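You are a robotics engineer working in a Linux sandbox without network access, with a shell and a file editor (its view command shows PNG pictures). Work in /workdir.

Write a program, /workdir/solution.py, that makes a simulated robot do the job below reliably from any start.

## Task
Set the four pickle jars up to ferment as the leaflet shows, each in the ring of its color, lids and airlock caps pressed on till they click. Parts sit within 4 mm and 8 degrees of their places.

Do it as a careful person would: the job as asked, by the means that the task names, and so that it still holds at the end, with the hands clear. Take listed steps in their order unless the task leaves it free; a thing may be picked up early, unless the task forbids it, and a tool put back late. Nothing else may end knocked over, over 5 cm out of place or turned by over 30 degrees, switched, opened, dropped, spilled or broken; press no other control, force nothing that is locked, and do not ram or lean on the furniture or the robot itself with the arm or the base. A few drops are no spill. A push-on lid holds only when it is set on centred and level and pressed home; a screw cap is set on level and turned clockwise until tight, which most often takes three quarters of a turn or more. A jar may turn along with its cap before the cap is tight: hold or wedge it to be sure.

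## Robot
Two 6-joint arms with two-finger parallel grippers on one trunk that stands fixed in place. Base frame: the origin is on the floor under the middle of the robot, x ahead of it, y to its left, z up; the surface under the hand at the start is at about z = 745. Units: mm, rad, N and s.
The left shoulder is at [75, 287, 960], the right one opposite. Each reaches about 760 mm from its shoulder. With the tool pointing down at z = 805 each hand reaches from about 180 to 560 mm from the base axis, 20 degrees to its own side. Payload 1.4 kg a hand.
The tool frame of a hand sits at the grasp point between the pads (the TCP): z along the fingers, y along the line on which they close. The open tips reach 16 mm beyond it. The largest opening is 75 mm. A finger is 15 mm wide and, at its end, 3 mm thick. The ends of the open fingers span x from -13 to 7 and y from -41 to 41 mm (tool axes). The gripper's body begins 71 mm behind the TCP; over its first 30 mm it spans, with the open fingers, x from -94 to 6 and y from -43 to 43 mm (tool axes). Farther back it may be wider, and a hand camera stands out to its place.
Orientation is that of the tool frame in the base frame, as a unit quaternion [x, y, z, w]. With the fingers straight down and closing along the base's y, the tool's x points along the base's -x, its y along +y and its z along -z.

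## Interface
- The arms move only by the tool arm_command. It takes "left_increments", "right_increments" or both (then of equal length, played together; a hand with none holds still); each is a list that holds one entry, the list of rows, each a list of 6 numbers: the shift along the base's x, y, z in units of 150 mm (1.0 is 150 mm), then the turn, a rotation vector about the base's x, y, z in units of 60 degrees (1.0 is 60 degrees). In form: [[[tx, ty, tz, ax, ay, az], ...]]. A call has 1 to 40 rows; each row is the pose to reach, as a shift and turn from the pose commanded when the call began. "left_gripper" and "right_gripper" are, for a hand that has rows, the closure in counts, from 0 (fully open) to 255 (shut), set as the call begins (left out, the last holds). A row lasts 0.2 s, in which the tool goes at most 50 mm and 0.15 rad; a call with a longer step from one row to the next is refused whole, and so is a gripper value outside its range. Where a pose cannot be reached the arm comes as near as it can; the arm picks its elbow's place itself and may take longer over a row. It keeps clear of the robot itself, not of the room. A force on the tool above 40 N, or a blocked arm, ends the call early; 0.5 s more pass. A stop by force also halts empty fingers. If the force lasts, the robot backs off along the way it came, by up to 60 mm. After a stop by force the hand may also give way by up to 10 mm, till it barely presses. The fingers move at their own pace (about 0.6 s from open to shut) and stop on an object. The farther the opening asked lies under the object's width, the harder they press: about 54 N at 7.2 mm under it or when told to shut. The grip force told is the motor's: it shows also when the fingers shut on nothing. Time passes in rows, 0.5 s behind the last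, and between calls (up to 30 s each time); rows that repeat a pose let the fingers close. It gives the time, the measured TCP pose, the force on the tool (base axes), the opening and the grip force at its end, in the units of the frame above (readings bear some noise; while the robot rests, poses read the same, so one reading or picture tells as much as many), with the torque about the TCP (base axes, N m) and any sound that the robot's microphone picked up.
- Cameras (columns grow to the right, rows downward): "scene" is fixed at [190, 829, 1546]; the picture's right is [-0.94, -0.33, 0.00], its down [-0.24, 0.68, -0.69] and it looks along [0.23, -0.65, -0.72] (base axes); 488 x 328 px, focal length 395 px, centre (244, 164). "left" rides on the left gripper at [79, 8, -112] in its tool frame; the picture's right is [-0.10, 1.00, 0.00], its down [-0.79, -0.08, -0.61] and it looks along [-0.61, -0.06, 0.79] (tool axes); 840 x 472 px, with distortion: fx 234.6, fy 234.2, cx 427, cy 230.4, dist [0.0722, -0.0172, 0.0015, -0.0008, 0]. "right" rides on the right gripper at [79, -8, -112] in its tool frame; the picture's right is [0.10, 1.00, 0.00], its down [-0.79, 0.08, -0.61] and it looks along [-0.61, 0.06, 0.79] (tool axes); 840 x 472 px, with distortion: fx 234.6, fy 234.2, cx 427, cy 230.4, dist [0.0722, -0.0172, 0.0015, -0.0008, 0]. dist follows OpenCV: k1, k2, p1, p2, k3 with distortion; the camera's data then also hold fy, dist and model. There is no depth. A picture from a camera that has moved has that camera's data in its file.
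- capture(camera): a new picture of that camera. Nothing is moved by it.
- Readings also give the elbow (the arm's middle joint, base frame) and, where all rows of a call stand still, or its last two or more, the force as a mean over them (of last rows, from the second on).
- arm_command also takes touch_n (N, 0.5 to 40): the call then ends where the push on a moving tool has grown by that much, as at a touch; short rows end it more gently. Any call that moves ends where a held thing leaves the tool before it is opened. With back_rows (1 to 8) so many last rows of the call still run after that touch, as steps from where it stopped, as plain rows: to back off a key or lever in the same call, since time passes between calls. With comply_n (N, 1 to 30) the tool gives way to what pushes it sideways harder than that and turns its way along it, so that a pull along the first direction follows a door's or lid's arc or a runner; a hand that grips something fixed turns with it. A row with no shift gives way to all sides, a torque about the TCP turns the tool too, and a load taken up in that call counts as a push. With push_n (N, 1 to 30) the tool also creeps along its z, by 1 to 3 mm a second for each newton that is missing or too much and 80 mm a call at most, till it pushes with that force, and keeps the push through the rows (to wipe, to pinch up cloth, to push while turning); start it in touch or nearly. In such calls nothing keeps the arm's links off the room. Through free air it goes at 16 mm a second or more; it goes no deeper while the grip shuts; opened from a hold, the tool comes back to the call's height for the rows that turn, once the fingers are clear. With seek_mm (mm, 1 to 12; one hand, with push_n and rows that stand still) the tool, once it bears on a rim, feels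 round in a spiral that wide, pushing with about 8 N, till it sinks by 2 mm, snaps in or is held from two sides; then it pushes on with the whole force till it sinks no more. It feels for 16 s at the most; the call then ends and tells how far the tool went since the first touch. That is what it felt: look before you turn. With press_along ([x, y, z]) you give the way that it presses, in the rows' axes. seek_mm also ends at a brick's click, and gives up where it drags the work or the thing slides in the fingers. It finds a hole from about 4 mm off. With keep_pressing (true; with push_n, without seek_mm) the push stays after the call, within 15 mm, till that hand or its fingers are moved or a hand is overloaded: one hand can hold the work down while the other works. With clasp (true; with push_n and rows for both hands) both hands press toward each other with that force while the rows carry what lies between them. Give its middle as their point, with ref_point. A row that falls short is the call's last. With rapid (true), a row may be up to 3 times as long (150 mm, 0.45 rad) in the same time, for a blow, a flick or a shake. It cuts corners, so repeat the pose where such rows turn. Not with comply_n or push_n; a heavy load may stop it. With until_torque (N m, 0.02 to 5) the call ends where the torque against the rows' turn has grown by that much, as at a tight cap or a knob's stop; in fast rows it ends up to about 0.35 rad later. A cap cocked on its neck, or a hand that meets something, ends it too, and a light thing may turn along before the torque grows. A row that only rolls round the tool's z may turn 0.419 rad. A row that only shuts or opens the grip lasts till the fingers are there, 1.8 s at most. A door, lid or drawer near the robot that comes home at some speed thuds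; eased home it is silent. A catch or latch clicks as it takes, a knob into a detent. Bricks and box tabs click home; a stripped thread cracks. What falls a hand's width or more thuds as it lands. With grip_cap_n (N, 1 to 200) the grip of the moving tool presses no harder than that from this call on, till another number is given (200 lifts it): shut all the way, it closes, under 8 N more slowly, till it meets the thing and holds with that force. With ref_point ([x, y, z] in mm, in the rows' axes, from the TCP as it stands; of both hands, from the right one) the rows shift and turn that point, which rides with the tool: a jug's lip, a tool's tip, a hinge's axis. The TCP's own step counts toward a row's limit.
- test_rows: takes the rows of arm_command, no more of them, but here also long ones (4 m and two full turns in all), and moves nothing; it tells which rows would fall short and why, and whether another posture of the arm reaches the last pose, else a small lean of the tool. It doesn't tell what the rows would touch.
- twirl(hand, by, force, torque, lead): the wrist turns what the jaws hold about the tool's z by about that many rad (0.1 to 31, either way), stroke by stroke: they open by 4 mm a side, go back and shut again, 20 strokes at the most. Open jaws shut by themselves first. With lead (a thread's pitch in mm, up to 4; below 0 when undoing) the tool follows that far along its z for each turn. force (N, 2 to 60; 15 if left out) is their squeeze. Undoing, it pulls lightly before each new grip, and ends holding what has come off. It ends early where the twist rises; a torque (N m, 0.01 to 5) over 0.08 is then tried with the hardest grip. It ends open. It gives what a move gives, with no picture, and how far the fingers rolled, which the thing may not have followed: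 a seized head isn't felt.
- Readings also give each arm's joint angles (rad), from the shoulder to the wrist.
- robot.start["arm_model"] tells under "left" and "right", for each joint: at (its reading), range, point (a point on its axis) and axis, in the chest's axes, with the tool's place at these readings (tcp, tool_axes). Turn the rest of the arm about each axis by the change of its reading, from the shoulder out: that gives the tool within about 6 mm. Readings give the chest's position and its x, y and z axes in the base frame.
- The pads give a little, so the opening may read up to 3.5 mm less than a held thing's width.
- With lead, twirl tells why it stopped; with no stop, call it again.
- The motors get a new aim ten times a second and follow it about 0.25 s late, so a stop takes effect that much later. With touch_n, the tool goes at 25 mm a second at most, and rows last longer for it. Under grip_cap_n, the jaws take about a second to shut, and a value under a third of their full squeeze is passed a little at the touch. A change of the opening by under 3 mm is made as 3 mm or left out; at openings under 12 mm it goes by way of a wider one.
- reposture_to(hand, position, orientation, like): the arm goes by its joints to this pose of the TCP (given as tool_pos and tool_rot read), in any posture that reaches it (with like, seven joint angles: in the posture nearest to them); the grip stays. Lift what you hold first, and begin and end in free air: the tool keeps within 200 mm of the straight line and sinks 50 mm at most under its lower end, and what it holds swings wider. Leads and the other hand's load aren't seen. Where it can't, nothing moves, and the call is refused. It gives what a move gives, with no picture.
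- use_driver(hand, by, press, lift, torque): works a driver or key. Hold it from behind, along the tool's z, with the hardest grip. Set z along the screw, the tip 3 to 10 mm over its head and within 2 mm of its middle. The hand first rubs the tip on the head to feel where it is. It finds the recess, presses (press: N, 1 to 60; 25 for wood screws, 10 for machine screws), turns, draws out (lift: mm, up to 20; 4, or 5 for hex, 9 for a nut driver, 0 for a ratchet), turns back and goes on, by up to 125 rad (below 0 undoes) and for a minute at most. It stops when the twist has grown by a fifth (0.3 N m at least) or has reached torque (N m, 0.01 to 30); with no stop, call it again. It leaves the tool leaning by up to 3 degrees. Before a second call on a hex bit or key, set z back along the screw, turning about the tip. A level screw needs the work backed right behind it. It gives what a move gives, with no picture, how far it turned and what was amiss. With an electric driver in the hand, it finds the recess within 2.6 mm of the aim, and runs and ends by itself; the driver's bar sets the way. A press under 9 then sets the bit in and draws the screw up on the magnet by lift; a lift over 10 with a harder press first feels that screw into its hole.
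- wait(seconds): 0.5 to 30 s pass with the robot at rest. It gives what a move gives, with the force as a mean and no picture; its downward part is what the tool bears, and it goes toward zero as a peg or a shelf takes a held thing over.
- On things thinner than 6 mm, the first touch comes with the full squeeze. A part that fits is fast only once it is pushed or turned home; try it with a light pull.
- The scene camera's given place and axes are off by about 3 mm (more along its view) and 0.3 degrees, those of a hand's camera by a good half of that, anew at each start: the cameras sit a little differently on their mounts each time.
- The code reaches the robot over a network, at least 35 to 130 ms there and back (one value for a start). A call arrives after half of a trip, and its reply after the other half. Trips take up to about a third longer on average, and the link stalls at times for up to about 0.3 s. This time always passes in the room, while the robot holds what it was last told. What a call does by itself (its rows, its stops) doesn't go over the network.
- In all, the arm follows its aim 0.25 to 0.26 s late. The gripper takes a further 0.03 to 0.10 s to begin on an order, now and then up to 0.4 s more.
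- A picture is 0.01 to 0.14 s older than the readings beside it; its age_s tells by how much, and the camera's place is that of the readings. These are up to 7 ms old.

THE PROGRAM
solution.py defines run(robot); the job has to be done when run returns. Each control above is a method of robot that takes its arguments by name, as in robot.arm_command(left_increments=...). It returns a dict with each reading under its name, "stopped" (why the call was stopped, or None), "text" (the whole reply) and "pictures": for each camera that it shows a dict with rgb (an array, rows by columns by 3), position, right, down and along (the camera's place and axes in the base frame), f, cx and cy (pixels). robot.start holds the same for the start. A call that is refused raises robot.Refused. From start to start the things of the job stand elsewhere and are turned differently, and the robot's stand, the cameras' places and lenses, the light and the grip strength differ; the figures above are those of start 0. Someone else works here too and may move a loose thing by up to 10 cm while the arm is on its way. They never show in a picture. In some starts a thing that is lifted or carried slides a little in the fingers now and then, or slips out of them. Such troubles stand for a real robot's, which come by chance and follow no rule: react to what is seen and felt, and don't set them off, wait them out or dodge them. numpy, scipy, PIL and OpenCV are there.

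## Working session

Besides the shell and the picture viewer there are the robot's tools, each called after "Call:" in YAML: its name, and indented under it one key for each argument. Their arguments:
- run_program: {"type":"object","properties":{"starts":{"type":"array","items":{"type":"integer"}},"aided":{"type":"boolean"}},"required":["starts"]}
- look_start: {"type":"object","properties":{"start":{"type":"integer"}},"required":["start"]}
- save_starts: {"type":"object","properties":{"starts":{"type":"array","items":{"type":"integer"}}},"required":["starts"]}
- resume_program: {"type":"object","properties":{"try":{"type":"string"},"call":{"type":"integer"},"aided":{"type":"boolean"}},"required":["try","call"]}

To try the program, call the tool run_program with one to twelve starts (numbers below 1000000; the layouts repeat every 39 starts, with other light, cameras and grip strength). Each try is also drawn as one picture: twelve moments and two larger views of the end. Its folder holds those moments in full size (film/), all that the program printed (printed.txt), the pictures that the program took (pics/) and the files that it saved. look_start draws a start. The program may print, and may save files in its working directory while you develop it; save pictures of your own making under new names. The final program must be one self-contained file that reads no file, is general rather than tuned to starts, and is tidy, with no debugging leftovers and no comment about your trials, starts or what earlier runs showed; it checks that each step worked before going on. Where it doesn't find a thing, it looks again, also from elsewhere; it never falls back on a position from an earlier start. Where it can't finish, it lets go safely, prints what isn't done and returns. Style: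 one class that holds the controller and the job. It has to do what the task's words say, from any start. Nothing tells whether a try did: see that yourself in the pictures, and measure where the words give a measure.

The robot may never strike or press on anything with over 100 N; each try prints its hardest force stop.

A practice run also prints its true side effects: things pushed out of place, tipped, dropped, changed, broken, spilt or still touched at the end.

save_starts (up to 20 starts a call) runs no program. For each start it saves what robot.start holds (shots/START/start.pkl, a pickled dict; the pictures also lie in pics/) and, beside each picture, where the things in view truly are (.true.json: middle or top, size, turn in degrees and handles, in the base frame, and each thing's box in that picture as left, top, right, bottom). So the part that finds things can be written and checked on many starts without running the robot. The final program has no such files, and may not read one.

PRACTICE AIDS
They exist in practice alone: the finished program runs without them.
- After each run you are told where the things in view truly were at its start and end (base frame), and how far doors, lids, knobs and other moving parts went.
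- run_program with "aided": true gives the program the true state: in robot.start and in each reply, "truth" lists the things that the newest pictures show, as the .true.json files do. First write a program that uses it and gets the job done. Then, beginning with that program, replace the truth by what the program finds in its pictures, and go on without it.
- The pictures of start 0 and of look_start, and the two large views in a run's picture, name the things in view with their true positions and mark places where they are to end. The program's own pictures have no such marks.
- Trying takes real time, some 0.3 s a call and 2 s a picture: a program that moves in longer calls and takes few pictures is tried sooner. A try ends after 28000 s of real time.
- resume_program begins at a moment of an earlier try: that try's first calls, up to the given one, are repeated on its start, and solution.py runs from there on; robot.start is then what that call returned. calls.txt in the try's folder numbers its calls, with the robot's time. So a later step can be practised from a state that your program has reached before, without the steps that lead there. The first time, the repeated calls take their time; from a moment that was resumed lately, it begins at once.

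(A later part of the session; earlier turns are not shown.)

Call:
run_program:
  starts: [1000,1003,1007,1011,1014,1020,1026,1033]

```text
start 1000: the program ran to its end; ended at 1350 s after 835 calls; force stops 0; side effects: none; picture: runs/036_start1000/film.png
truly, at the start (base frame, mm): fermenting caddy middle [440.0, 50.0, 762.0], turned -90.0 degrees; cucumber pickle jar middle [530.0, 365.0, 804.0], turned -64.0 degrees; pickling weight middle [389.0, 318.0, 768.0], turned 66.0 degrees; airlock middle [274.0, -402.0, 775.0], turned -16.0 degrees; carrot pickle jar middle [388.0, 430.0, 804.0], turned -29.0 degrees; pickling weight middle [386.0, 229.0, 768.0], turned 5.0 degrees; airlock middle [528.0, -381.0, 775.0], turned -1.0 degrees; cabbage pickle jar middle [512.0, 483.0, 804.0], turned 18.0 degrees; pickling weight middle [297.0, 363.0, 768.0], turned 75.0 degrees; airlock middle [354.0, -329.0, 785.0], turned -163.0 degrees; lemon pickle jar middle [555.0, 279.0, 804.0], turned -99.0 degrees; pickling weight middle [321.0, 288.0, 768.0], turned 177.0 degrees; airlock middle [292.0, -281.0, 785.0], turned 9.0 degrees; fermenting lid middle [577.0, -143.0, 764.0], turned -153.0 degrees; airlock cap middle [306.0, -107.0, 761.0], turned 60.0 degrees; fermenting lid middle [510.0, -240.0, 768.0], turned -90.0 degrees
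truly, at the end (base frame, mm): fermenting caddy middle [440.0, 50.0, 762.0], turned -90.0 degrees; cucumber pickle jar middle [490.0, 100.0, 809.0], turned -135.0 degrees; pickling weight middle [391.0, 0.0, 839.0], turned 15.0 degrees; airlock middle [390.0, 101.0, 886.0], turned 104.0 degrees; carrot pickle jar middle [490.0, 0.0, 809.0], turned -80.0 degrees; pickling weight middle [491.0, -1.0, 839.0], turned -37.0 degrees; airlock middle [490.0, 100.0, 886.0], turned 78.0 degrees; cabbage pickle jar middle [390.0, 100.0, 809.0], turned -22.0 degrees; airlock middle [490.0, -1.0, 886.0], turned -123.0 degrees; lemon pickle jar middle [391.0, 0.0, 809.0], turned -129.0 degrees; pickling weight middle [490.0, 99.0, 839.0], turned 156.0 degrees; airlock middle [391.0, 0.0, 886.0], turned 0.0 degrees; fermenting lid middle [391.0, 0.0, 861.0], turned -121.0 degrees; airlock cap middle [490.0, 100.0, 913.0], turned 111.0 degrees; fermenting lid middle [490.0, 0.0, 861.0], turned -61.0 degrees; airlock cap middle [490.0, -1.0, 913.0], turned -60.0 degrees
Setback: the weight does not show where it was

start 1003: the program ran to its end; ended at 1330 s after 823 calls; force stops 0; side effects: none; picture: runs/036_start1003/film.png
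truly, at the start (base frame, mm): fermenting caddy middle [398.0, 24.0, 762.0], turned -94.0 degrees; cucumber pickle jar middle [497.0, 354.0, 804.0], turned -79.0 degrees; pickling weight middle [385.0, 357.0, 768.0], turned 32.0 degrees; airlock middle [582.0, -309.0, 775.0], turned 97.0 degrees; carrot pickle jar middle [405.0, 442.0, 804.0], turned -104.0 degrees; pickling weight middle [263.0, 245.0, 767.0], turned 101.0 degrees; airlock middle [330.0, -302.0, 785.0], turned -6.0 degrees; cabbage pickle jar middle [490.0, 485.0, 804.0], turned -91.0 degrees; pickling weight middle [303.0, 412.0, 768.0], turned 56.0 degrees; airlock middle [271.0, -265.0, 775.0], turned 67.0 degrees; lemon pickle jar middle [571.0, 231.0, 800.0], turned 42.0 degrees; pickling weight middle [288.0, 323.0, 768.0], turned -134.0 degrees; airlock middle [508.0, -407.0, 775.0], turned 126.0 degrees; fermenting lid middle [570.0, -116.0, 764.0], turned 166.0 degrees; airlock cap middle [286.0, -164.0, 761.0], turned 134.0 degrees; fermenting lid middle [510.0, -240.0, 768.0], turned -90.0 degrees
truly, at the end (base frame, mm): fermenting caddy middle [399.0, 24.0, 762.0], turned -95.0 degrees; cucumber pickle jar middle [453.0, 70.0, 809.0], turned -117.0 degrees; pickling weight middle [452.0, 69.0, 839.0], turned 9.0 degrees; airlock middle [445.0, -29.0, 886.0], turned 137.0 degrees; carrot pickle jar middle [445.0, -30.0, 809.0], turned -165.0 degrees; pickling weight middle [352.0, 77.0, 839.0], turned 9.0 degrees; airlock middle [346.0, -22.0, 886.0], turned 23.0 degrees; cabbage pickle jar middle [352.0, 78.0, 809.0], turned -131.0 degrees; pickling weight middle [443.0, -31.0, 839.0], turned -25.0 degrees; airlock middle [453.0, 70.0, 886.0], turned 107.0 degrees; lemon pickle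 jar middle [346.0, -22.0, 809.0], turned -7.0 degrees; pickling weight middle [346.0, -23.0, 839.0], turned 140.0 degrees; airlock middle [353.0, 78.0, 886.0], turned -173.0 degrees; fermenting lid middle [346.0, -22.0, 861.0], turned -167.0 degrees; airlock cap middle [453.0, 70.0, 913.0], turned 174.0 degrees; fermenting lid middle [352.0, 78.0, 861.0], turned -52.0 degrees
Setback: the weight does not show where it was

start 1007: the program ran to its end; ended at 1345 s after 849 calls; force stops 0; side effects: none; picture: runs/036_start1007/film.png
truly, at the start (base frame, mm): fermenting caddy middle [485.0, 8.0, 762.0], turned -88.0 degrees; cucumber pickle jar middle [564.0, 299.0, 804.0], turned -86.0 degrees; pickling weight middle [405.0, 290.0, 768.0], turned -83.0 degrees; airlock middle [486.0, -440.0, 775.0], turned 26.0 degrees; carrot pickle jar middle [500.0, 433.0, 804.0], turned -171.0 degrees; pickling weight middle [318.0, 178.0, 764.0], turned 91.0 degrees; airlock middle [395.0, -401.0, 770.0], turned 31.0 degrees; cabbage pickle jar middle [588.0, 384.0, 804.0], turned -180.0 degrees; pickling weight middle [347.0, 422.0, 768.0], turned 84.0 degrees; airlock middle [413.0, -454.0, 775.0], turned 87.0 degrees; lemon pickle jar middle [483.0, 111.0, 792.0], turned -42.0 degrees; pickling weight middle [328.0, 330.0, 768.0], turned 116.0 degrees; airlock middle [546.0, -445.0, 775.0], turned 69.0 degrees; fermenting lid middle [581.0, -187.0, 768.0], turned -80.0 degrees; airlock cap middle [327.0, -151.0, 756.0], turned -94.0 degrees; fermenting lid middle [560.0, -290.0, 768.0], turned -90.0 degrees
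truly, at the end (base frame, mm): fermenting caddy middle [485.0, 9.0, 762.0], turned -88.0 degrees; cucumber pickle jar middle [534.0, 61.0, 809.0], turned -155.0 degrees; pickling weight middle [437.0, -43.0, 839.0], turned -122.0 degrees; airlock middle [533.0, 61.0, 886.0], turned 85.0 degrees; carrot pickle jar middle [538.0, -39.0, 809.0], turned 130.0 degrees; pickling weight middle [539.0, -38.0, 839.0], turned 47.0 degrees; airlock middle [438.0, -42.0, 886.0], turned 75.0 degrees; cabbage pickle jar middle [434.0, 56.0, 809.0], turned 130.0 degrees; pickling weight middle [534.0, 60.0, 839.0], turned 34.0 degrees; airlock middle [434.0, 56.0, 886.0], turned -173.0 degrees; lemon pickle jar middle [438.0, -42.0, 809.0], turned -14.0 degrees; pickling weight middle [434.0, 56.0, 839.0], turned 76.0 degrees; airlock middle [537.0, -40.0, 886.0], turned 120.0 degrees; fermenting lid middle [434.0, 56.0, 861.0], turned -41.0 degrees; airlock cap middle [533.0, 61.0, 913.0], turned -18.0 degrees; fermenting lid middle [534.0, 61.0, 861.0], turned -51.0 degrees
Setback: the jar does not show where it was

start 1011: the program ran to its end; ended at 1796 s after 1812 calls; force stops 0; side effects: none; picture: runs/036_start1011/film.png
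truly, at the start (base frame, mm): fermenting caddy middle [482.0, 2.0, 762.0], turned -180.0 degrees; cucumber pickle jar middle [593.0, 242.0, 804.0], turned -62.0 degrees; pickling weight middle [514.0, 285.0, 768.0], turned -90.0 degrees; airlock middle [627.0, -405.0, 760.0], turned -116.0 degrees; carrot pickle jar middle [510.0, 402.0, 804.0], turned -179.0 degrees; pickling weight middle [433.0, 205.0, 768.0], turned -96.0 degrees; airlock middle [439.0, -326.0, 770.0], turned -147.0 degrees; cabbage pickle jar middle [616.0, 407.0, 804.0], turned 161.0 degrees; pickling weight middle [424.0, 376.0, 768.0], turned -90.0 degrees; airlock middle [342.0, -407.0, 785.0], turned 122.0 degrees; lemon pickle jar middle [621.0, 151.0, 804.0], turned 0.0 degrees; pickling weight middle [363.0, 310.0, 765.0], turned 118.0 degrees; airlock middle [481.0, -445.0, 775.0], turned -17.0 degrees; fermenting lid middle [555.0, -199.0, 768.0], turned -89.0 degrees; airlock cap middle [333.0, -204.0, 761.0], turned -156.0 degrees; fermenting lid middle [584.0, -285.0, 768.0], turned -112.0 degrees
truly, at the end (base frame, mm): fermenting caddy middle [482.0, 2.0, 762.0], turned -180.0 degrees; cucumber pickle jar middle [533.0, -48.0, 809.0], turned -92.0 degrees; pickling weight middle [531.0, 52.0, 839.0], turned -120.0 degrees; airlock middle [433.0, -48.0, 886.0], turned 11.0 degrees; carrot pickle jar middle [433.0, -48.0, 809.0], turned 121.0 degrees; pickling weight middle [434.0, -49.0, 839.0], turned -116.0 degrees; airlock middle [432.0, 52.0, 886.0], turned 69.0 degrees; cabbage pickle jar middle [532.0, 52.0, 809.0], turned 141.0 degrees; pickling weight middle [532.0, -47.0, 839.0], turned -141.0 degrees; airlock middle [533.0, -48.0, 886.0], turned 151.0 degrees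; lemon pickle jar middle [432.0, 52.0, 809.0], turned -20.0 degrees; pickling weight middle [433.0, 50.0, 839.0], turned 93.0 degrees; airlock middle [532.0, 52.0, 886.0], turned 23.0 degrees; fermenting lid middle [532.0, 52.0, 861.0], turned -62.0 degrees; airlock cap middle [532.0, 52.0, 913.0], turned -126.0 degrees; fermenting lid middle [432.0, 52.0, 861.0], turned -73.0 degrees
Setback: the jar does not show where it was
Setback: the weight has to be taken anew
Setback: the airlock does not show where it was
Setback: the right arm has no free way
Setback: the right arm has no free way

start 1014: the program ran to its end; ended at 1124 s after 730 calls; force stops 0; side effects: none; picture: runs/036_start1014/film.png
truly, at the start (base frame, mm): fermenting caddy middle [441.0, 40.0, 762.0], turned 170.0 degrees; cucumber pickle jar middle [480.0, 339.0, 804.0], turned 169.0 degrees; pickling weight middle [372.0, 372.0, 768.0], turned -178.0 degrees; airlock middle [573.0, -276.0, 775.0], turned -103.0 degrees; carrot pickle jar middle [421.0, 452.0, 804.0], turned -129.0 degrees; pickling weight middle [456.0, 196.0, 765.0], turned -3.0 degrees; airlock middle [554.0, -403.0, 775.0], turned 43.0 degrees; cabbage pickle jar middle [548.0, 493.0, 801.0], turned -43.0 degrees; pickling weight middle [332.0, 453.0, 768.0], turned 34.0 degrees; airlock middle [500.0, -316.0, 785.0], turned -11.0 degrees; lemon pickle jar middle [543.0, 211.0, 804.0], turned 19.0 degrees; pickling weight middle [336.0, 291.0, 768.0], turned 117.0 degrees; airlock middle [291.0, -319.0, 785.0], turned -146.0 degrees; fermenting lid middle [547.0, -137.0, 768.0], turned 176.0 degrees; airlock cap middle [290.0, -161.0, 761.0], turned -120.0 degrees; fermenting lid middle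 [510.0, -240.0, 768.0], turned -90.0 degrees
truly, at the end (base frame, mm): fermenting caddy middle [441.0, 40.0, 762.0], turned 170.0 degrees; cucumber pickle jar middle [482.0, -18.0, 809.0], turned 129.0 degrees; pickling weight middle [497.0, 79.0, 839.0], turned 143.0 degrees; airlock middle [498.0, 81.0, 886.0], turned -63.0 degrees; carrot pickle jar middle [382.0, -1.0, 809.0], turned 161.0 degrees; pickling weight middle [399.0, 98.0, 839.0], turned -55.0 degrees; airlock middle [400.0, 98.0, 886.0], turned 103.0 degrees; cabbage pickle jar middle [498.0, 81.0, 809.0], turned -134.0 degrees; pickling weight middle [483.0, -19.0, 839.0], turned -36.0 degrees; airlock middle [482.0, -18.0, 886.0], turned 19.0 degrees; lemon pickle jar middle [400.0, 98.0, 809.0], turned 0.0 degrees; pickling weight middle [381.0, -2.0, 839.0], turned 67.0 degrees; airlock middle [383.0, -1.0, 886.0], turned -56.0 degrees; fermenting lid middle [482.0, -18.0, 861.0], turned -173.0 degrees; airlock cap middle [498.0, 81.0, 913.0], turned -80.0 degrees; fermenting lid middle [382.0, -1.0, 861.0], turned -61.0 degrees

start 1020: the program ran to its end; ended at 1316 s after 818 calls; force stops 0; side effects: none; picture: runs/036_start1020/film.png
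truly, at the start (base frame, mm): fermenting caddy middle [388.0, 66.0, 762.0], turned 177.0 degrees; cucumber pickle jar middle [528.0, 333.0, 804.0], turned -85.0 degrees; pickling weight middle [428.0, 334.0, 768.0], turned -61.0 degrees; airlock middle [388.0, -298.0, 785.0], turned 93.0 degrees; carrot pickle jar middle [446.0, 430.0, 804.0], turned -110.0 degrees; pickling weight middle [407.0, 238.0, 768.0], turned 5.0 degrees; airlock middle [402.0, -397.0, 775.0], turned 53.0 degrees; cabbage pickle jar middle [555.0, 416.0, 804.0], turned 171.0 degrees; pickling weight middle [357.0, 396.0, 768.0], turned 91.0 degrees; airlock middle [273.0, -329.0, 760.0], turned 91.0 degrees; lemon pickle jar middle [521.0, 244.0, 804.0], turned -120.0 degrees; pickling weight middle [305.0, 300.0, 768.0], turned -127.0 degrees; airlock middle [567.0, -376.0, 775.0], turned -172.0 degrees; fermenting lid middle [566.0, -154.0, 767.0], turned -66.0 degrees; airlock cap middle [274.0, -125.0, 758.0], turned 18.0 degrees; fermenting lid middle [545.0, -239.0, 768.0], turned 3.0 degrees
truly, at the end (base frame, mm): fermenting caddy middle [388.0, 66.0, 762.0], turned 177.0 degrees; cucumber pickle jar middle [435.0, 13.0, 809.0], turned -165.0 degrees; pickling weight middle [435.0, 13.0, 839.0], turned -102.0 degrees; airlock middle [434.0, 13.0, 886.0], turned 163.0 degrees; carrot pickle jar middle [335.0, 19.0, 809.0], turned -170.0 degrees; pickling weight middle [441.0, 112.0, 839.0], turned -15.0 degrees; cabbage pickle jar middle [440.0, 113.0, 809.0], turned 131.0 degrees; pickling weight middle [336.0, 18.0, 839.0], turned 44.0 degrees; airlock middle [335.0, 19.0, 886.0], turned -138.0 degrees; lemon pickle jar middle [341.0, 119.0, 809.0], turned -140.0 degrees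; airlock middle [440.0, 113.0, 886.0], turned -113.0 degrees; fermenting lid middle [335.0, 19.0, 861.0], turned -25.0 degrees; airlock cap middle [335.0, 19.0, 913.0], turned 115.0 degrees; airlock cap middle [440.0, 113.0, 913.0], turned 109.0 degrees; fermenting lid middle [440.0, 113.0, 861.0], turned 124.0 degrees; airlock cap middle [341.0, 118.0, 913.0], turned 151.0 degrees
Setback: the weight does not show where it was

start 1026: the program ran to its end; ended at 1331 s after 862 calls; force stops 0; side effects: none; picture: runs/036_start1026/film.png
truly, at the start (base frame, mm): fermenting caddy middle [420.0, -7.0, 762.0], turned 6.0 degrees; cucumber pickle jar middle [585.0, 296.0, 804.0], turned -74.0 degrees; pickling weight middle [495.0, 286.0, 768.0], turned -84.0 degrees; airlock middle [535.0, -370.0, 785.0], turned 110.0 degrees; carrot pickle jar middle [473.0, 393.0, 804.0], turned 37.0 degrees; pickling weight middle [465.0, 208.0, 768.0], turned -179.0 degrees; airlock middle [485.0, -355.0, 785.0], turned -177.0 degrees; cabbage pickle jar middle [596.0, 405.0, 804.0], turned -113.0 degrees; pickling weight middle [372.0, 372.0, 768.0], turned 71.0 degrees; airlock middle [585.0, -456.0, 775.0], turned -165.0 degrees; lemon pickle jar middle [377.0, 157.0, 804.0], turned 70.0 degrees; pickling weight middle [421.0, 272.0, 768.0], turned -118.0 degrees; airlock middle [365.0, -345.0, 770.0], turned 59.0 degrees; fermenting lid middle [609.0, -177.0, 765.0], turned -50.0 degrees; airlock cap middle [399.0, -164.0, 761.0], turned 107.0 degrees; fermenting lid middle [560.0, -290.0, 768.0], turned -90.0 degrees
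truly, at the end (base frame, mm): fermenting caddy middle [420.0, -6.0, 762.0], turned 6.0 degrees; pickling weight middle [475.0, -52.0, 839.0], turned -123.0 degrees; airlock middle [466.0, 49.0, 886.0], turned 160.0 degrees; carrot pickle jar middle [466.0, 49.0, 809.0], turned 8.0 degrees; pickling weight middle [375.0, -61.0, 839.0], turned 142.0 degrees; airlock middle [475.0, -51.0, 886.0], turned -137.0 degrees; cabbage pickle jar middle [375.0, -61.0, 809.0], turned 168.0 degrees; pickling weight middle [467.0, 50.0, 839.0], turned 32.0 degrees; airlock middle [365.0, 38.0, 886.0], turned -98.0 degrees; lemon pickle jar middle [475.0, -51.0, 809.0], turned 39.0 degrees; airlock middle [375.0, -61.0, 886.0], turned 98.0 degrees; fermenting lid middle [375.0, -61.0, 861.0], turned -29.0 degrees; airlock cap middle [475.0, -51.0, 913.0], turned 126.0 degrees; fermenting lid middle [475.0, -51.0, 861.0], turned -61.0 degrees; airlock cap middle [466.0, 49.0, 913.0], turned -61.0 degrees; fermenting lid middle [365.0, 38.0, 861.0], turned -51.0 degrees
Setback: the weight does not show where it was

start 1033: the program ran to its end; ended at 1430 s after 1198 calls; force stops 0; side effects: none; picture: runs/036_start1033/film.png
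truly, at the start (base frame, mm): fermenting caddy middle [490.0, 50.0, 762.0], turned -90.0 degrees; cucumber pickle jar middle [570.0, 351.0, 804.0], turned -78.0 degrees; pickling weight middle [478.0, 328.0, 768.0], turned 136.0 degrees; airlock middle [631.0, -461.0, 760.0], turned 25.0 degrees; carrot pickle jar middle [453.0, 465.0, 804.0], turned -67.0 degrees; pickling weight middle [432.0, 201.0, 765.0], turned -30.0 degrees; airlock middle [482.0, -358.0, 785.0], turned -109.0 degrees; cabbage pickle jar middle [586.0, 476.0, 804.0], turned -115.0 degrees; pickling weight middle [352.0, 415.0, 768.0], turned -94.0 degrees; airlock middle [344.0, -267.0, 785.0], turned 11.0 degrees; lemon pickle jar middle [622.0, 255.0, 804.0], turned -167.0 degrees; pickling weight middle [360.0, 332.0, 768.0], turned -41.0 degrees; airlock middle [325.0, -321.0, 775.0], turned -156.0 degrees; fermenting lid middle [623.0, -123.0, 764.0], turned 146.0 degrees; airlock cap middle [331.0, -137.0, 761.0], turned -177.0 degrees; fermenting lid middle [560.0, -240.0, 768.0], turned -90.0 degrees
truly, at the end (base frame, mm): fermenting caddy middle [490.0, 50.0, 762.0], turned -90.0 degrees; cucumber pickle jar middle [541.0, 100.0, 809.0], turned -108.0 degrees; pickling weight middle [540.0, 0.0, 839.0], turned 108.0 degrees; airlock middle [440.0, 0.0, 886.0], turned -153.0 degrees; carrot pickle jar middle [541.0, 0.0, 809.0], turned -125.0 degrees; pickling weight middle [440.0, 101.0, 839.0], turned -126.0 degrees; airlock middle [541.0, 0.0, 886.0], turned -89.0 degrees; cabbage pickle jar middle [440.0, 100.0, 809.0], turned -165.0 degrees; pickling weight middle [539.0, 100.0, 839.0], turned -132.0 degrees; airlock middle [541.0, 100.0, 886.0], turned 51.0 degrees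; lemon pickle jar middle [440.0, 0.0, 809.0], turned 163.0 degrees; pickling weight middle [439.0, 1.0, 839.0], turned -81.0 degrees; airlock middle [440.0, 100.0, 886.0], turned -68.0 degrees; fermenting lid middle [440.0, 0.0, 861.0], turned 165.0 degrees; airlock cap middle [541.0, 100.0, 913.0], turned -157.0 degrees; fermenting lid middle [440.0, 100.0, 861.0], turned -51.0 degrees
Setback: the lid has slipped out of the right hand
Setback: the right arm has no free way
```

```bash
cd /workdir; md5sum solution.py; for s in 1011 1033; do echo == $s; awk '{if($4==p){n++}else{if(p=="test_rows"&&n>2)print first,t,n; n=1;p=$4;first=$1;t=$2}}' runs/036_start$s/calls.txt; ls runs/036_start$s; done; cat ends2.py; ls runs/036_start1011/pics | wc -l;  ls runs/036_start1011/pics | tail -4
```

```text
625b02c2e94e0c511b75011f0ba290d9  solution.py
== 1011
782 1227.9 157
940 1247.3 157
1098 1268.5 157
1307 1368.8 85
1393 1382.1 85
1479 1395.2 85
calls.txt
film
film.png
pics
printed.txt
solution.py
== 1033
686 1070.8 151
838 1086.4 150
calls.txt
film
film.png
pics
printed.txt
solution.py
import cv2,glob,sys,numpy as np
ims=[]
for k in sys.argv[2:]:
    d=f'runs/{sys.argv[1]}_start{k}'
    fs=sorted(glob.glob(d+'/pics/*.png'),key=lambda f:int(f.split('/')[-1].split('_')[0]))[-2:]
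    r=np.hstack([cv2.rotate(cv2.imread(f),cv2.ROTATE_180)[60:472,90:750] for f in fs]);cv2.putText(r,k,(5,22),0,0.8,(255,255,255),2);ims.append(r)
cv2.imwrite('v/a.png',np.vstack(ims))
690
831_right.json
831_right.png
836_right.json
836_right.png
```

```bash
cd /workdir && md5sum solution.py final_036.py && ls && ls runs | tail -12 && wc -l src/*
```

```text
625b02c2e94e0c511b75011f0ba290d9  solution.py
625b02c2e94e0c511b75011f0ba290d9  final_036.py
__pycache__
an1.py
an2.py
an3.py
an4.py
an5.py
anch.pkl
base_det.txt
build.py
cols.pkl
cols2.pkl
cols3.pkl
core.py
dev.py
dev2.py
e1.py
e2.py
e3.py
ed.py
ends.py
ends2.py
exp.py
final_036.py
kin.py
kin0.py
o1.txt
o2.txt
pal.py
pics
rp.py
runs
selfcol.pkl
sfm.py
shots
sn.py
solution.py
src
st.py
start0
stub.py
t1.py
t10.py
t11.py
t12.py
t13.py
t14.py
t15.py
t16.py
t17.py
t18.py
t19.py
t2.py
t20.py
t21.py
t22.py
t23.py
t24.py
t25.py
t26.py
t27.py
t28.py
t29.py
t3.py
t30.py
t31.py
t32.py
t33.py
t34.py
t35.py
t36.py
t37.py
t38.py
t39.py
t4.py
t40.py
t41.py
t42.py
t43.py
t44.py
t45.py
t46.py
t47.py
t48.py
t49.py
t5.py
t50.py
t51.py
t52.py
t53.py
t54.py
t55.py
t56.py
t57.py
t58.py
t59.py
t6.py
t60.py
t61.py
t62.py
t63.py
t64.py
t65.py
t66.py
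t67.py
t68.py
t69.py
t7.py
t70.py
t71.py
t72.py
t73.py
t74.py
t75.py
t8.py
t9.py
tl.py
truthlib.py
v
w25.pkl
035_start184
035_start185
035_start186
035_start189
036_start1000
036_start1003
036_start1007
036_start1011
036_start1014
036_start1020
036_start1026
036_start1033
    15 src/00_head.py
   138 src/10_geo.py
   172 src/20_calib.py
   204 src/30_shapes.py
   211 src/40_fit.py
   365 src/50_find.py
   207 src/60_plan.py
   258 src/70_control.py
   216 src/75_look.py
    63 src/80_job.py
   209 src/85_act.py
     2 src/99_run.py
  2060 total
```

```bash
cd /workdir && cat src/60_plan* src/70_control*
```

```text
# ---------------------------------------------------------------------------------- planning
# A grip is the tool's pose in the frame of the part that it holds, with the width held. A hold is
# a height on the part's axis, how far along the fingers the axis passes, the width and a cost.

HOLDS = {
    "jar": [(62, -2, 60, 0), (72, -2, 60, 0.3), (50, 4, 60, 0.6), (30, 6, 60, 1.2)],
    "weight": [(19, 10, 16, 0), (22, 11, 16, 0.2), (4, 12, 44, 2)],
    "lid": [(20.5, 10, 25, 0), (22, 11, 25, 0.3), (7, 11, 60, 2)],
    "airlock": [(40, 5, 30, 0), (40, 10, 30, 0.2), (51, 9, 30, 0.6), (28, 9, 30, 0.8), (8, 10, 9, 1.5)],
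    "cap": [(7, 11, 36, 0), (8.5, 11, 36, 0.3), (4.5, 11, 36, 0.8)],
}
FORCES = {"jar": 0, "weight": 0, "lid": 25, "airlock": 11, "cap": 24}
LEANS = np.radians(np.r_[-165:-29:15, -20, -8, 5:62:8, 70, 80, 90:181:15])
NO_LOAD = np.zeros((0, 3))
REST = np.array([0.0, -0.05, 1.45, 1.1, np.pi / 2, 0.0])
ASIDE = REST - [0.9, 0, 0, 0, 0, 0]
WIDEST = 75.0


@functools.cache
def grips(kind):
    """All the grips on a kind of part that touch it with the pads alone."""
    result, part = [], thing_at(kind, np.zeros(3))
    for (height, depth, width, cost), lean in itertools.product(HOLDS[kind], LEANS):
        r = tool_down(0, lean)
        p = UP * height - r[:, 2] * depth
        if distance(p + hand_points("left", width + 4) @ r.T, part).min() > 0.7:
            result.append(Record(p=p, r=r, width=width, wide=min(width + 14, WIDEST), loose=width + 10,
                                 cost=cost + 1.5 * abs(lean - 0.25)))
    return result


def gripping(part, grip, near):
    """The tool's pose for a grip on a part, turned about the part's axis as near as can be to a pose."""
    fit = grip.r @ near.r.T @ part.r
    r = part.r @ turn(2, np.arctan2(fit[0, 1] - fit[1, 0], fit[0, 0] + fit[1, 1]))
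    return Record(p=part.p + r @ grip.p, r=r @ grip.r, way=near.way)


def turned_like(other, pose, grip):
    """A tool pose with the rotation of another, turned about the foot of the part that it grips."""
    return copy_of(other, p=pose.p + (other.r - pose.r) @ grip.r.T @ grip.p)


def load_of(part, grip):
    """A held part's rim points in the tool frame."""
    return (rim_points(part.kind) - grip.p) @ grip.r


def clearance(arm, q, opening, obstacles, load=NO_LOAD, limit=25.0):
    """How far an arm at each set of motor angles stays from the obstacles, up to the limit.

    The robot refuses to enter keep-outs. It goes by its motors for that, and they need less of a margin.
    """
    gap = np.full(len(q), limit)
    for keep_out in {thing.kind == "keep-out" for thing in obstacles}:
        points, radii = arm_points(arm.hand, NO_ERROR if keep_out else arm.error, q, opening, load)
        for chosen in (radii < 10, radii >= 10):
            flat, reach = points[:, chosen].reshape(-1, 3), limit + radii[chosen].max()
            low, high = flat.min(0) - reach, flat.max(0) + reach
            for thing in obstacles:
                if (thing.kind == "keep-out") == keep_out and norm(
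                        np.clip(thing.p, low, high) - thing.p) < thing.shape.extent:
                    gaps = distance(flat, thing, reach).reshape(len(q), -1) - radii[chosen]
                    gap = np.minimum(gap, gaps.min(1) + 12 * keep_out)
    return gap


def posture_cost(q):
    return 6 * np.maximum(0.3 - joint_room(q), 0) + 0.25 * (q[..., 4] - np.pi / 2)**2 + 0.25 * q[..., 5]**2


def stance(arm, part, grip, opening, grounds, obstacles, least=1.0, force=0):
    """The best way round to have this grip on a part and press it down with a force (N), or None.

    It holds the tool's pose, the way out from there (up, but in the plane of the fingers) and a cost.
    """
    p, r = part.p + part.r @ SPINS @ grip.p, part.r @ SPINS @ grip.r
    way = unit(UP - r[..., 1] * r[:, 2, 1:2])
    chosen = np.flatnonzero((r[:, 2, 2] < 0.1) & (joint_room(inverse(arm.hand, p, r)) > -0.02))
    if not len(chosen):
        return None
    line = p[chosen] + np.array([0, 20, 72])[:, None, None] * way[chosen]
    q = motor_angles(arm.hand, arm.error, line, np.stack([r[chosen]] * 3))
    keep = joint_room(q).min(0) > (0.06 if least > 0 else 0.03)
    if keep.any():
        keep[keep] = clearance(arm, q[0, keep], opening, grounds, limit=2.0) > least - 0.3
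    if keep.any() and force:
        pressed = q[0, keep] + force * sag(arm.hand, q[0, keep])
        keep[keep] = (joint_room(pressed) > -0.02) & (clearance(arm, pressed, opening, [TRUNK_KEEP_OUT]) > 5)
    if not keep.any():
        return None
    chosen, q = chosen[keep], q[:, keep]
    gap = clearance(arm, q.reshape(-1, 6), opening, obstacles, limit=14.0).reshape(3, -1).min(0)
    cost = posture_cost(q).max(0) + 5 * (1 - gap / 14)**3 + 4 * r[chosen, 2, 1]**2
    k = np.argmin(np.where(gap > least, cost, np.inf))
    return Record(arm=arm, part=part, grip=grip, p=p[chosen[k]], r=r[chosen[k]], way=way[chosen[k]],
                  cost=cost[k], gap=gap[k]) if gap[k] > least else None


def meeting(give, take, obstacles, least):
    """The tool poses at which one hand, with its grip, passes a part to the other, or None."""
    spins, giver, taker = SPINS[::3], give.arm, take.arm
    gap = np.full(len(spins), 12.0)
    for held, coming in ((give.grip.width, take.grip.wide), (give.grip.wide, take.grip.width)):
        skin = (take.grip.p + hand_points(taker.hand, coming) @ take.grip.r.T) @ spins.transpose(0, 2, 1)
        hand = obstacle(hand_blocks(giver.hand, held), give.grip.p, give.grip.r)
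        gap = np.minimum(gap, distance(skin.reshape(-1, 3), hand, 12.0).reshape(len(spins), -1).min(1))
    if gap.max() < least:
        return None
    random = np.random.default_rng(0)
    spins = spins[random.choice(np.flatnonzero(gap >= max(least, gap.max() - 2)), 6000)]
    r, p = Rotation.random(6000, random).as_matrix(), random.uniform([260, -60, 970], [420, 60, 1060], (6000, 3))
    sides = [(giver, p + r @ give.grip.p, r @ give.grip.r),
             (taker, p + r @ spins @ take.grip.p, r @ spins @ take.grip.r)]
    q = np.array([[inverse(arm.hand, at - back * axes[..., 2], axes) for back in (0, 70)] for arm, at, axes in sides])
    cost = np.where(joint_room(q).min((0, 1)) > 0.2, posture_cost(q).sum((0, 1)), np.inf)
    cost += (sides[0][2][:, 2, 2] + sides[1][2][:, 2, 2]) + 2 * np.abs(sides[0][2][:, 2, 1])
    for k in np.argsort(cost)[:min(40, np.isfinite(cost).sum())]:
        links_apart = clearance(taker, q[1, :, k], take.grip.wide, arm_obstacles(giver, q[0, 0, k], 0)[2:]).min() > 24
        if links_apart and all(clearance(arm, angles, WIDEST, obstacles).min() > 24
                               for arm, angles in zip((giver, taker), q[:, :, k])):
            return [Record(p=at[k], r=axes[k], way=-axes[k, :, 2], gap=gap.max()) for _, at, axes in sides]
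    return None


def placing(arm, goal, grip, grounds, obstacles, least=1.0):
    """The stance for setting a part in its place; a weight may be let go a little above it."""
    found = []
    for drop in (0, 7, 14) if goal.kind == "weight" else (0,):
        place = stance(arm, thing_at(goal.kind, goal.p + drop * UP), grip, grip.loose, grounds, obstacles, least,
                       FORCES[goal.kind])
        if place:
            place.goal, place.drop, place.cost = goal, drop, place.cost + grip.cost + drop / 5
            found.append(place)
    return min(found, key=lambda place: place.cost, default=None)


def resample(hand, path, step):
    """Points along a path of motor angles, about a step (mm) apart, and the way covered at each."""
    share = np.linspace(0, 1, 12, endpoint=False)[:, None]
    q = np.vstack([a + share * (b - a) for a, b in zip(path, path[1:])] + [path[-1]])
    way = np.r_[0, np.cumsum(strides(hand, q) + 1e-6)]
    even = np.linspace(0, way[-1], 2 + int(way[-1] / step))
    return np.array([np.interp(even, way, column) for column in q.T]).T, even


def strides(hand, q):
    """The length of each step of the tool, a turn counting as much as it does toward a row's limit."""
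    p, r = forward(hand, q)
    return np.maximum(norm(np.diff(p, axis=0)), 333 * norm(rotvec(r[1:] @ r[:-1].transpose(0, 2, 1))))


def route(arm, start, goal, opening, obstacles, load, permitted):
    """The shortest of some paths of motor angles that is permitted and stays clear of the obstacles, or None.

    A load is carried low and away from the table's near edge where that can be done.
    """
    def raised(q, by):
        return np.clip(q + by * np.array([0, -1, 0, 1, 0, 0]), Q_MIN + 0.05, Q_MAX - 0.05)

    def cost(track):
        p = forward(arm.hand, track[1])[0] * [-1, 0, 1]
        return track[2][-1] + (6 * (p.max(0) - p[[0, -1]].max(0)).sum() if len(load) else 0)

    rises, random = (0, 0.07, 0.15, 0.25, 0.4, 0.6), np.random.default_rng(0)
    paths = [[start, raised(start, a), raised(goal, b), goal] for a in rises for b in rises]
    paths += [[start, raised(start, a), REST + random.normal(0, 0.3, 6) * [1.5, 1, 1, 1, 1, 1], raised(goal, b), goal]
              for a, b in random.choice(rises, (60, 2))]
    for height in np.linspace(0, 1, 100)**2 * 110 if len(load) else []:
        p, r = forward(arm.hand, start + np.outer(random.uniform([0, 0.5], [0.5, 1]), goal - start))
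        p[:, 2] = np.minimum(p[:, 2], forward(arm.hand, np.array([start, goal]))[0][:, 2].max())
        paths.append([start, *inverse(arm.hand, p + random.normal([0, 0, height], [45, 45, 0]), r), goal])
    tracks = [(path, *resample(arm.hand, path, 14)) for path in paths if joint_room(np.array(path[1:-1])).min() > 0.03]
    ends = clearance(arm, np.array([start, goal]), opening, obstacles, load) - 1
    if ends[1] < -4:
        return None
    tight = []
    for path, q, way in sorted(tracks, key=cost):
        needed = np.minimum(np.minimum(ends[0] + 0.3 * way, ends[1] + 0.3 * (way[-1] - way)), 24)
        lack = (needed - clearance(arm, q, opening, obstacles, load)).max()
        if lack <= 0 and permitted(path):
            return path
        if 0 < lack < 12:
            tight.append((lack, path))
    return next((path for _, path in sorted(tight, key=lambda each: each[0]) if permitted(path)), None)


def angles_at(arm, pose, heights):
    """The motor angles with the tool backed off from a pose along its way out."""
    p = pose.p + np.multiply.outer(heights, pose.way)
    return motor_angles(arm.hand, arm.error, p, np.broadcast_to(pose.r, p.shape + (3,)))


def viewpoints(arm, target, ranges):
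    """Motor angles at which the hand's camera sees the target clear of its fingers, and its places."""
    grid = np.array(list(itertools.product(np.radians(np.arange(-130, 131, 13)), np.radians([12, 30, 48, 66]),
                                           np.radians([-35, 0, 35]), ranges)))
    heading, pitch, aside, away = grid.T
    r = tool_down(heading, pitch)
    sight = r @ turn(1, -0.3) @ turn(0, aside)[..., 2:]
    eye = target - away[:, None] * sight[..., 0]
    q = motor_angles(arm.hand, arm.error, eye - r @ CAMERA, r)
    keep = joint_room(q) > 0.1
    return q[keep], eye[keep]


# ------------------------------------------------------------------------ controller and job

FRICTION = np.array([0.009, 0.011, 0.015, 0.016, 0.015, 0.013])
FRICTION_BY_LOAD = np.array([0, 0.002, 0, 0, 0, 0])
RUN_UP = np.array([0.012, 0.025, 0.02, 0.025, 0.025, 0.025])
TRIM = np.array([[0, -0.008, -0.004, -0.006, -0.001, -0.004], [0, -0.007, 0.004, 0.004, 0.001, 0.004]])
APPROACH, ENTRY = 22, 15
BASES = {"weight": 0, "lid": 0, "airlock": 2, "cap": 2}
GAPS = {"jar": 28, "weight": 41, "lid": 18, "airlock": 25, "cap": 17}
PUSHES = {"jar": [4], "weight": [], "lid": [8, 17, 23, 29, 35], "airlock": [8, 16], "cap": [7, 16, 22, 28, 34]}
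NUDGES = {"jar": [3], "weight": [2], "lid": [7], "airlock": [4, 9], "cap": [7]}
CLICKING = ("lid", "cap")
KIT = [("lid", "white black", 4), ("cap", "red", 4), ("weight", "mint", 4),
       *(("jar", colour, 1) for colour in RING_PLACES), ("airlock", "grey white", 4)]
# Poses of the left tool for looking over the table: x, y, z, and heading, pitch and bank in degrees.
LOOKOUTS = np.array([(480, 120, 940, -85, 20, 0), (510, 250, 960, -80, -10, 25), (510, 520, 980, -75, -5, 20),
                     (430, 520, 940, -50, 40, 0), (220, 550, 950, 5, 30, 5), (220, 310, 1000, 5, 20, -5),
                     (420, 270, 940, -10, 45, 0), (220, 110, 950, 15, 30, 0), (510, 80, 980, 80, -10, -30),
                     (490, 260, 950, 100, 5, -5), (470, 430, 940, 95, 15, 0)])
WEIGHTS = {"jar": 2.0, "weight": 0.4, "lid": 0.15, "airlock": 0.1, "cap": 0.05}
TABLE_TOP = obstacle([box((150, 1100), (-900, 900), (TABLE - 100, TABLE))])


class Setback(Exception):
    """A step did not work out."""


class Fermenter:
    """Drives the two arms, keeps track of the kit and puts it together."""

    def __init__(self, robot):
        self.robot = robot
        self.troubles = Setback, ValueError, cv2.error, robot.Refused
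        self.reading = robot.start
        self.sounds = []
        self.arms = [Record(hand=hand, error=ERROR_MEAN, balance=np.ones(3), trim=TRIM.copy(), sense=np.ones(6),
                            adrift=False, part=None, grip=None, first_grip=None, taken_at=0) for hand in SIDE]
        for arm in self.arms:
            arm.aim = self.angles(arm)
        self.things, self.grounds, self.fixtures = [], [TABLE_TOP], BODY
        self.caddy, self.leaflet, self.area, self.boards = None, None, None, []
        self.stacks = {colour: [] for colour in RING_PLACES}
        self.random, self.setbacks = np.random.default_rng(0), 0

    # ---- readings

    def other(self, arm):
        return self.arms[arm is self.arms[0]]

    def angles(self, arm):
        """The motor readings, made finer with the tool's reading."""
        q = np.delete(self.reading[arm.hand + "_joint angles"], 2)
        miss = self.reading[arm.hand + "_tool_pos"] - forward(arm.hand, q)[0]
        slope = jacobian(arm.hand, q)[:3]
        return q + slope.T @ np.linalg.solve(slope @ slope.T + 2500 * np.eye(3), miss)

    def opening(self, arm):
        return self.reading[arm.hand + "_grip_width"]

    def grips_well(self, arm, grip):
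        return abs(self.opening(arm) - grip.width + 1) < 3.5

    def tool(self, arm):
        q = self.angles(arm)
        return true_pose(arm.hand, arm.error, q, arm.aim - q)

    def obstacles(self, arm):
        """All that an arm has to keep off, except for the table and the boards."""
        other = self.other(arm)
        return ([thing for thing in self.things if thing is not arm.part] + self.fixtures
                + arm_obstacles(other, self.angles(other), self.opening(other)))

    def holder(self):
        return next((arm for arm in self.arms if arm.part), None)

    def capture(self, arm):
        picture = self.robot.capture(camera=arm.hand)["pictures"][arm.hand]
        axes = np.array([picture["right"], picture["down"], picture["along"]]).T
        q = self.angles(arm)
        view = Record(hand=arm.hand, q=q, lag=arm.aim - q, rgb=picture["rgb"], dist=np.array(picture["dist"]),
                      told=(np.array(picture["position"]), Rotation.from_matrix(axes).as_matrix()),
                      focal=np.array([picture["f"], picture["fy"]]), centre=np.array([picture["cx"], picture["cy"]]),
                      size=np.array(picture["rgb"].shape[1::-1]), smooth=smoothed(picture["rgb"], arm.balance),
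                      arms=[(each, self.angles(each), self.opening(each)) for each in self.arms])
        view.position, view.rotation = camera_pose(view, arm.error)
        mask_hands(view)
        return view

    # ---- moving

    def rows(self, arm, aims):
        """An arm's present command and these motor angles, with as many in between as a row's limit asks."""
        rows = [arm.aim]
        for aim in np.clip(aims, Q_MIN + 0.02, Q_MAX - 0.02):
            count = 1
            while strides(arm.hand, np.linspace(rows[-1], aim, count + 1)).max() > 48:
                count += 1
            rows += list(np.linspace(rows[-1], aim, count + 1)[1:])
        return np.array(rows)

    def increments(self, arm, rows):
        p, r = forward(arm.hand, rows)
        steps = np.hstack([(p[1:] - p[0]) / 150, rotvec(r[1:] @ r[0].T) / (np.pi / 3)])
        return {arm.hand + "_increments": [steps.tolist()]}

    def permits(self, arm, aims):
        """Whether the robot would take an arm's command through these motor angles."""
        rows = self.rows(arm, aims)
        rows = rows[np.linspace(0, len(rows) - 1, min(len(rows), 41)).round().astype(int)]
        reply = self.robot.test_rows(**self.increments(arm, rows))
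        self.sounds.append(reply.get("heard") or "")
        return "fall short" not in reply["text"]

    def send(self, arm, aims, opening=None):
        """Runs an arm's command through these motor angles."""
        rows, options = self.rows(arm, aims), {}
        if opening is not None:
            options[arm.hand + "_gripper"] = round(255 * (1 - np.clip(opening / WIDEST, 0, 1)))
        for first in range(1, len(rows), 40):
            self.reading = self.robot.arm_command(**self.increments(arm, rows[first - 1:first + 40]), **options)
            arm.aim = rows[first:first + 40][-1]
            self.sounds.append(self.reading.get("heard") or "")
            trouble = self.reading["stopped"] or next((key for key in self.reading if "out of reach" in key), None)
            for each in self.arms if trouble else []:
                each.aim, each.adrift = self.angles(each), True
            trouble = self.follow_loads() or trouble
            if trouble:
                raise Setback(trouble)

    def follow_loads(self):
        """Moves held parts along with their hands, and tells if one has left the fingers."""
        for arm in self.arms:
            part = arm.part
            if part and self.opening(arm) < 3:
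                arm.part = None
                self.forget(part)
                return f"the {part.kind} has slipped out of the {arm.hand} hand"
            if part:
                move_to(part, self.in_hand(arm, arm.grip))
        return None

    def in_hand(self, arm, grip):
        """A hand's part as it would be with this grip."""
        p, r = self.tool(arm)
        return copy_of(arm.part, p=p - r @ grip.r.T @ grip.p, r=r @ grip.r.T)

    def note_grip(self, arm, part, grip):
        """Records how a hand holds a part, from where both are now."""
        p, r = self.tool(arm)
        arm.part, arm.grip = part, copy_of(grip, p=part.r.T @ (p - part.p), r=part.r.T @ r)

    def regain(self, arm):
        """Gives the arm a known command again after a call that was cut short, if it is free enough."""
        q = self.angles(arm)
        p, r = forward(arm.hand, q)
        with contextlib.suppress(self.robot.Refused):
            self.reading = self.robot.reposture_to(hand=arm.hand, position=p.tolist(), like=np.insert(q, 2, 0).tolist(),
                                                   orientation=Rotation.from_matrix(r).as_quat().tolist())
            arm.aim, arm.adrift = q, False

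    def friction(self, arm, q):
        return FRICTION + FRICTION_BY_LOAD * np.abs(gravity_torque(arm.hand, q))

    def trim_index(self, arm):
        return (arm.sense > 0).astype(int), np.arange(6)

    def bearing(self, arm, q):
        return -WEIGHTS[arm.part.kind] * sag(arm.hand, q) if arm.part else 0.0

    def eased(self, arm, path, stride):
        """The aims that follow a path of motor angles, easing in and out, ahead of the friction."""
        q, way = resample(arm.hand, path, 2)
        time = np.linspace(0, 1, 4 + int(1.25 * way[-1] / stride))
        q = q[np.rint((0.5 * time + 0.5 * time**2 * (3 - 2 * time)) * (len(q) - 1)).astype(int)]
        lead = self.friction(arm, q[1:]) * np.tanh(np.diff(q, axis=0) / 0.002)
        aims = q[1:] + lead + self.bearing(arm, q[-1])
        return [*aims, aims[-1], aims[-1]]

    def travel(self, arm, goal, opening=None, urgent=True):
        """Goes through free air to these motor angles; if urgent, the other arm makes way as far as it has to."""
        load, other = load_of(arm.part, arm.grip) if arm.part else NO_LOAD, self.other(arm)
        width, stride = opening or self.opening(arm), 30 if arm.part else 42
        if not joint_room(goal) > 0:
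            raise Setback("out of reach")
        retreats = [REST, ASIDE] if urgent and (goal is REST or not other.part) else []
        while True:
            room = clearance(arm, goal[None], width, arm_obstacles(other, self.angles(other), WIDEST), load)[0]
            path = (room > 22 or not retreats) and route(
                arm, self.angles(arm), goal, width, self.obstacles(arm) + self.grounds, load,
                lambda path: self.permits(arm, self.eased(arm, path, stride)))
            if path:
                break
            if not retreats:
                raise Setback(f"the {arm.hand} arm has no free way")
            self.travel(other, retreats.pop(0), urgent=False)
        self.send(arm, self.eased(arm, path, stride), opening)
        if arm.adrift and goal is REST:
            self.regain(arm)

    def glide(self, arm, q):
        """The aims that take each joint through these angles in its present sense."""
        if not np.isfinite(q).all():
            raise Setback("out of reach")
        aims = q + arm.sense * self.friction(arm, q[-1]) + self.bearing(arm, q[-1]) + arm.trim[self.trim_index(arm)]
        return [*aims, aims[-1]]

    def hover(self, arm, pose, height):
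        """Comes down to a height over a tool pose, along its way in.

        Every joint takes a run-up, so that its friction repeats and the arm's trim can learn it.
        """
        left = np.linspace(1, 0, 14)**1.6
        q, here = angles_at(arm, pose, height + APPROACH * left), self.angles(arm)
        reached = joint_room(q) > 0.02
        if not reached[-1]:
            raise Setback("out of reach")
        q, left = q[reached], left[reached]
        arm.sense = np.where(q[-1] - q[0] < -0.004, -1, 1)
        q -= np.outer(left, arm.sense * np.maximum(RUN_UP - np.abs(q[-1] - q[0]), 0))
        down = self.glide(arm, q)
        up = (resample(arm.hand, [here, q[0]], 14)[0][1:] + self.bearing(arm, here)
              + self.friction(arm, here) * np.tanh((q[0] - here) / 0.004))
        self.send(arm, [*up, up[-1], *down])
        if norm(self.tool(arm)[0] - pose.p - height * pose.way) > 16 and not arm.adrift:
            raise Setback(f"something holds the {arm.hand} hand back")
        arm.trim[self.trim_index(arm)] += 0.7 * np.clip(self.shortfall(arm, q[-1]), -0.012, 0.012)
        arm.trim = np.clip(arm.trim, TRIM - 0.018, TRIM + 0.018)

    def descend(self, arm, pose, top, stop):
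        """Goes on down from a hover; from where the joints are, if that is well off the way."""
        left = np.linspace(1, 0, 7 + int((top - stop) / 4))**1.3
        q, here = angles_at(arm, pose, stop + (top - stop) * left), self.angles(arm)
        if np.abs(here - q[0]).max() > 0.025:
            q += np.outer(left, here - q[0])
        arm.sense = np.where(np.abs(q[-1] - q[0]) > 0.004, np.sign(q[-1] - q[0]), arm.sense)
        self.send(arm, self.glide(arm, q))

    def shortfall(self, arm, q):
        return q - motor_angles(arm.hand, arm.error, *self.tool(arm))

    def rise(self, arm, height, way=UP):
        """Goes straight up, or as far up as the arm reaches and the robot permits."""
        p, r = self.tool(arm)
        q = angles_at(arm, Record(p=p, r=r, way=way), np.linspace(0, height, 9)[1:])
        q = q[joint_room(q) > 0.03]
        for count in range(len(q), 0, -1):
            aims = self.eased(arm, [self.angles(arm), *q[:count]], 14)
            if self.permits(arm, aims):
                self.send(arm, aims)
                return

    def let_go(self, arm, opening, way=UP):
        arm.part = None
        self.send(arm, [self.angles(arm)] * 2, opening)
        if self.opening(arm) < opening - 4:
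            self.send(arm, [arm.aim], opening)
        self.rise(arm, 60, way)
```

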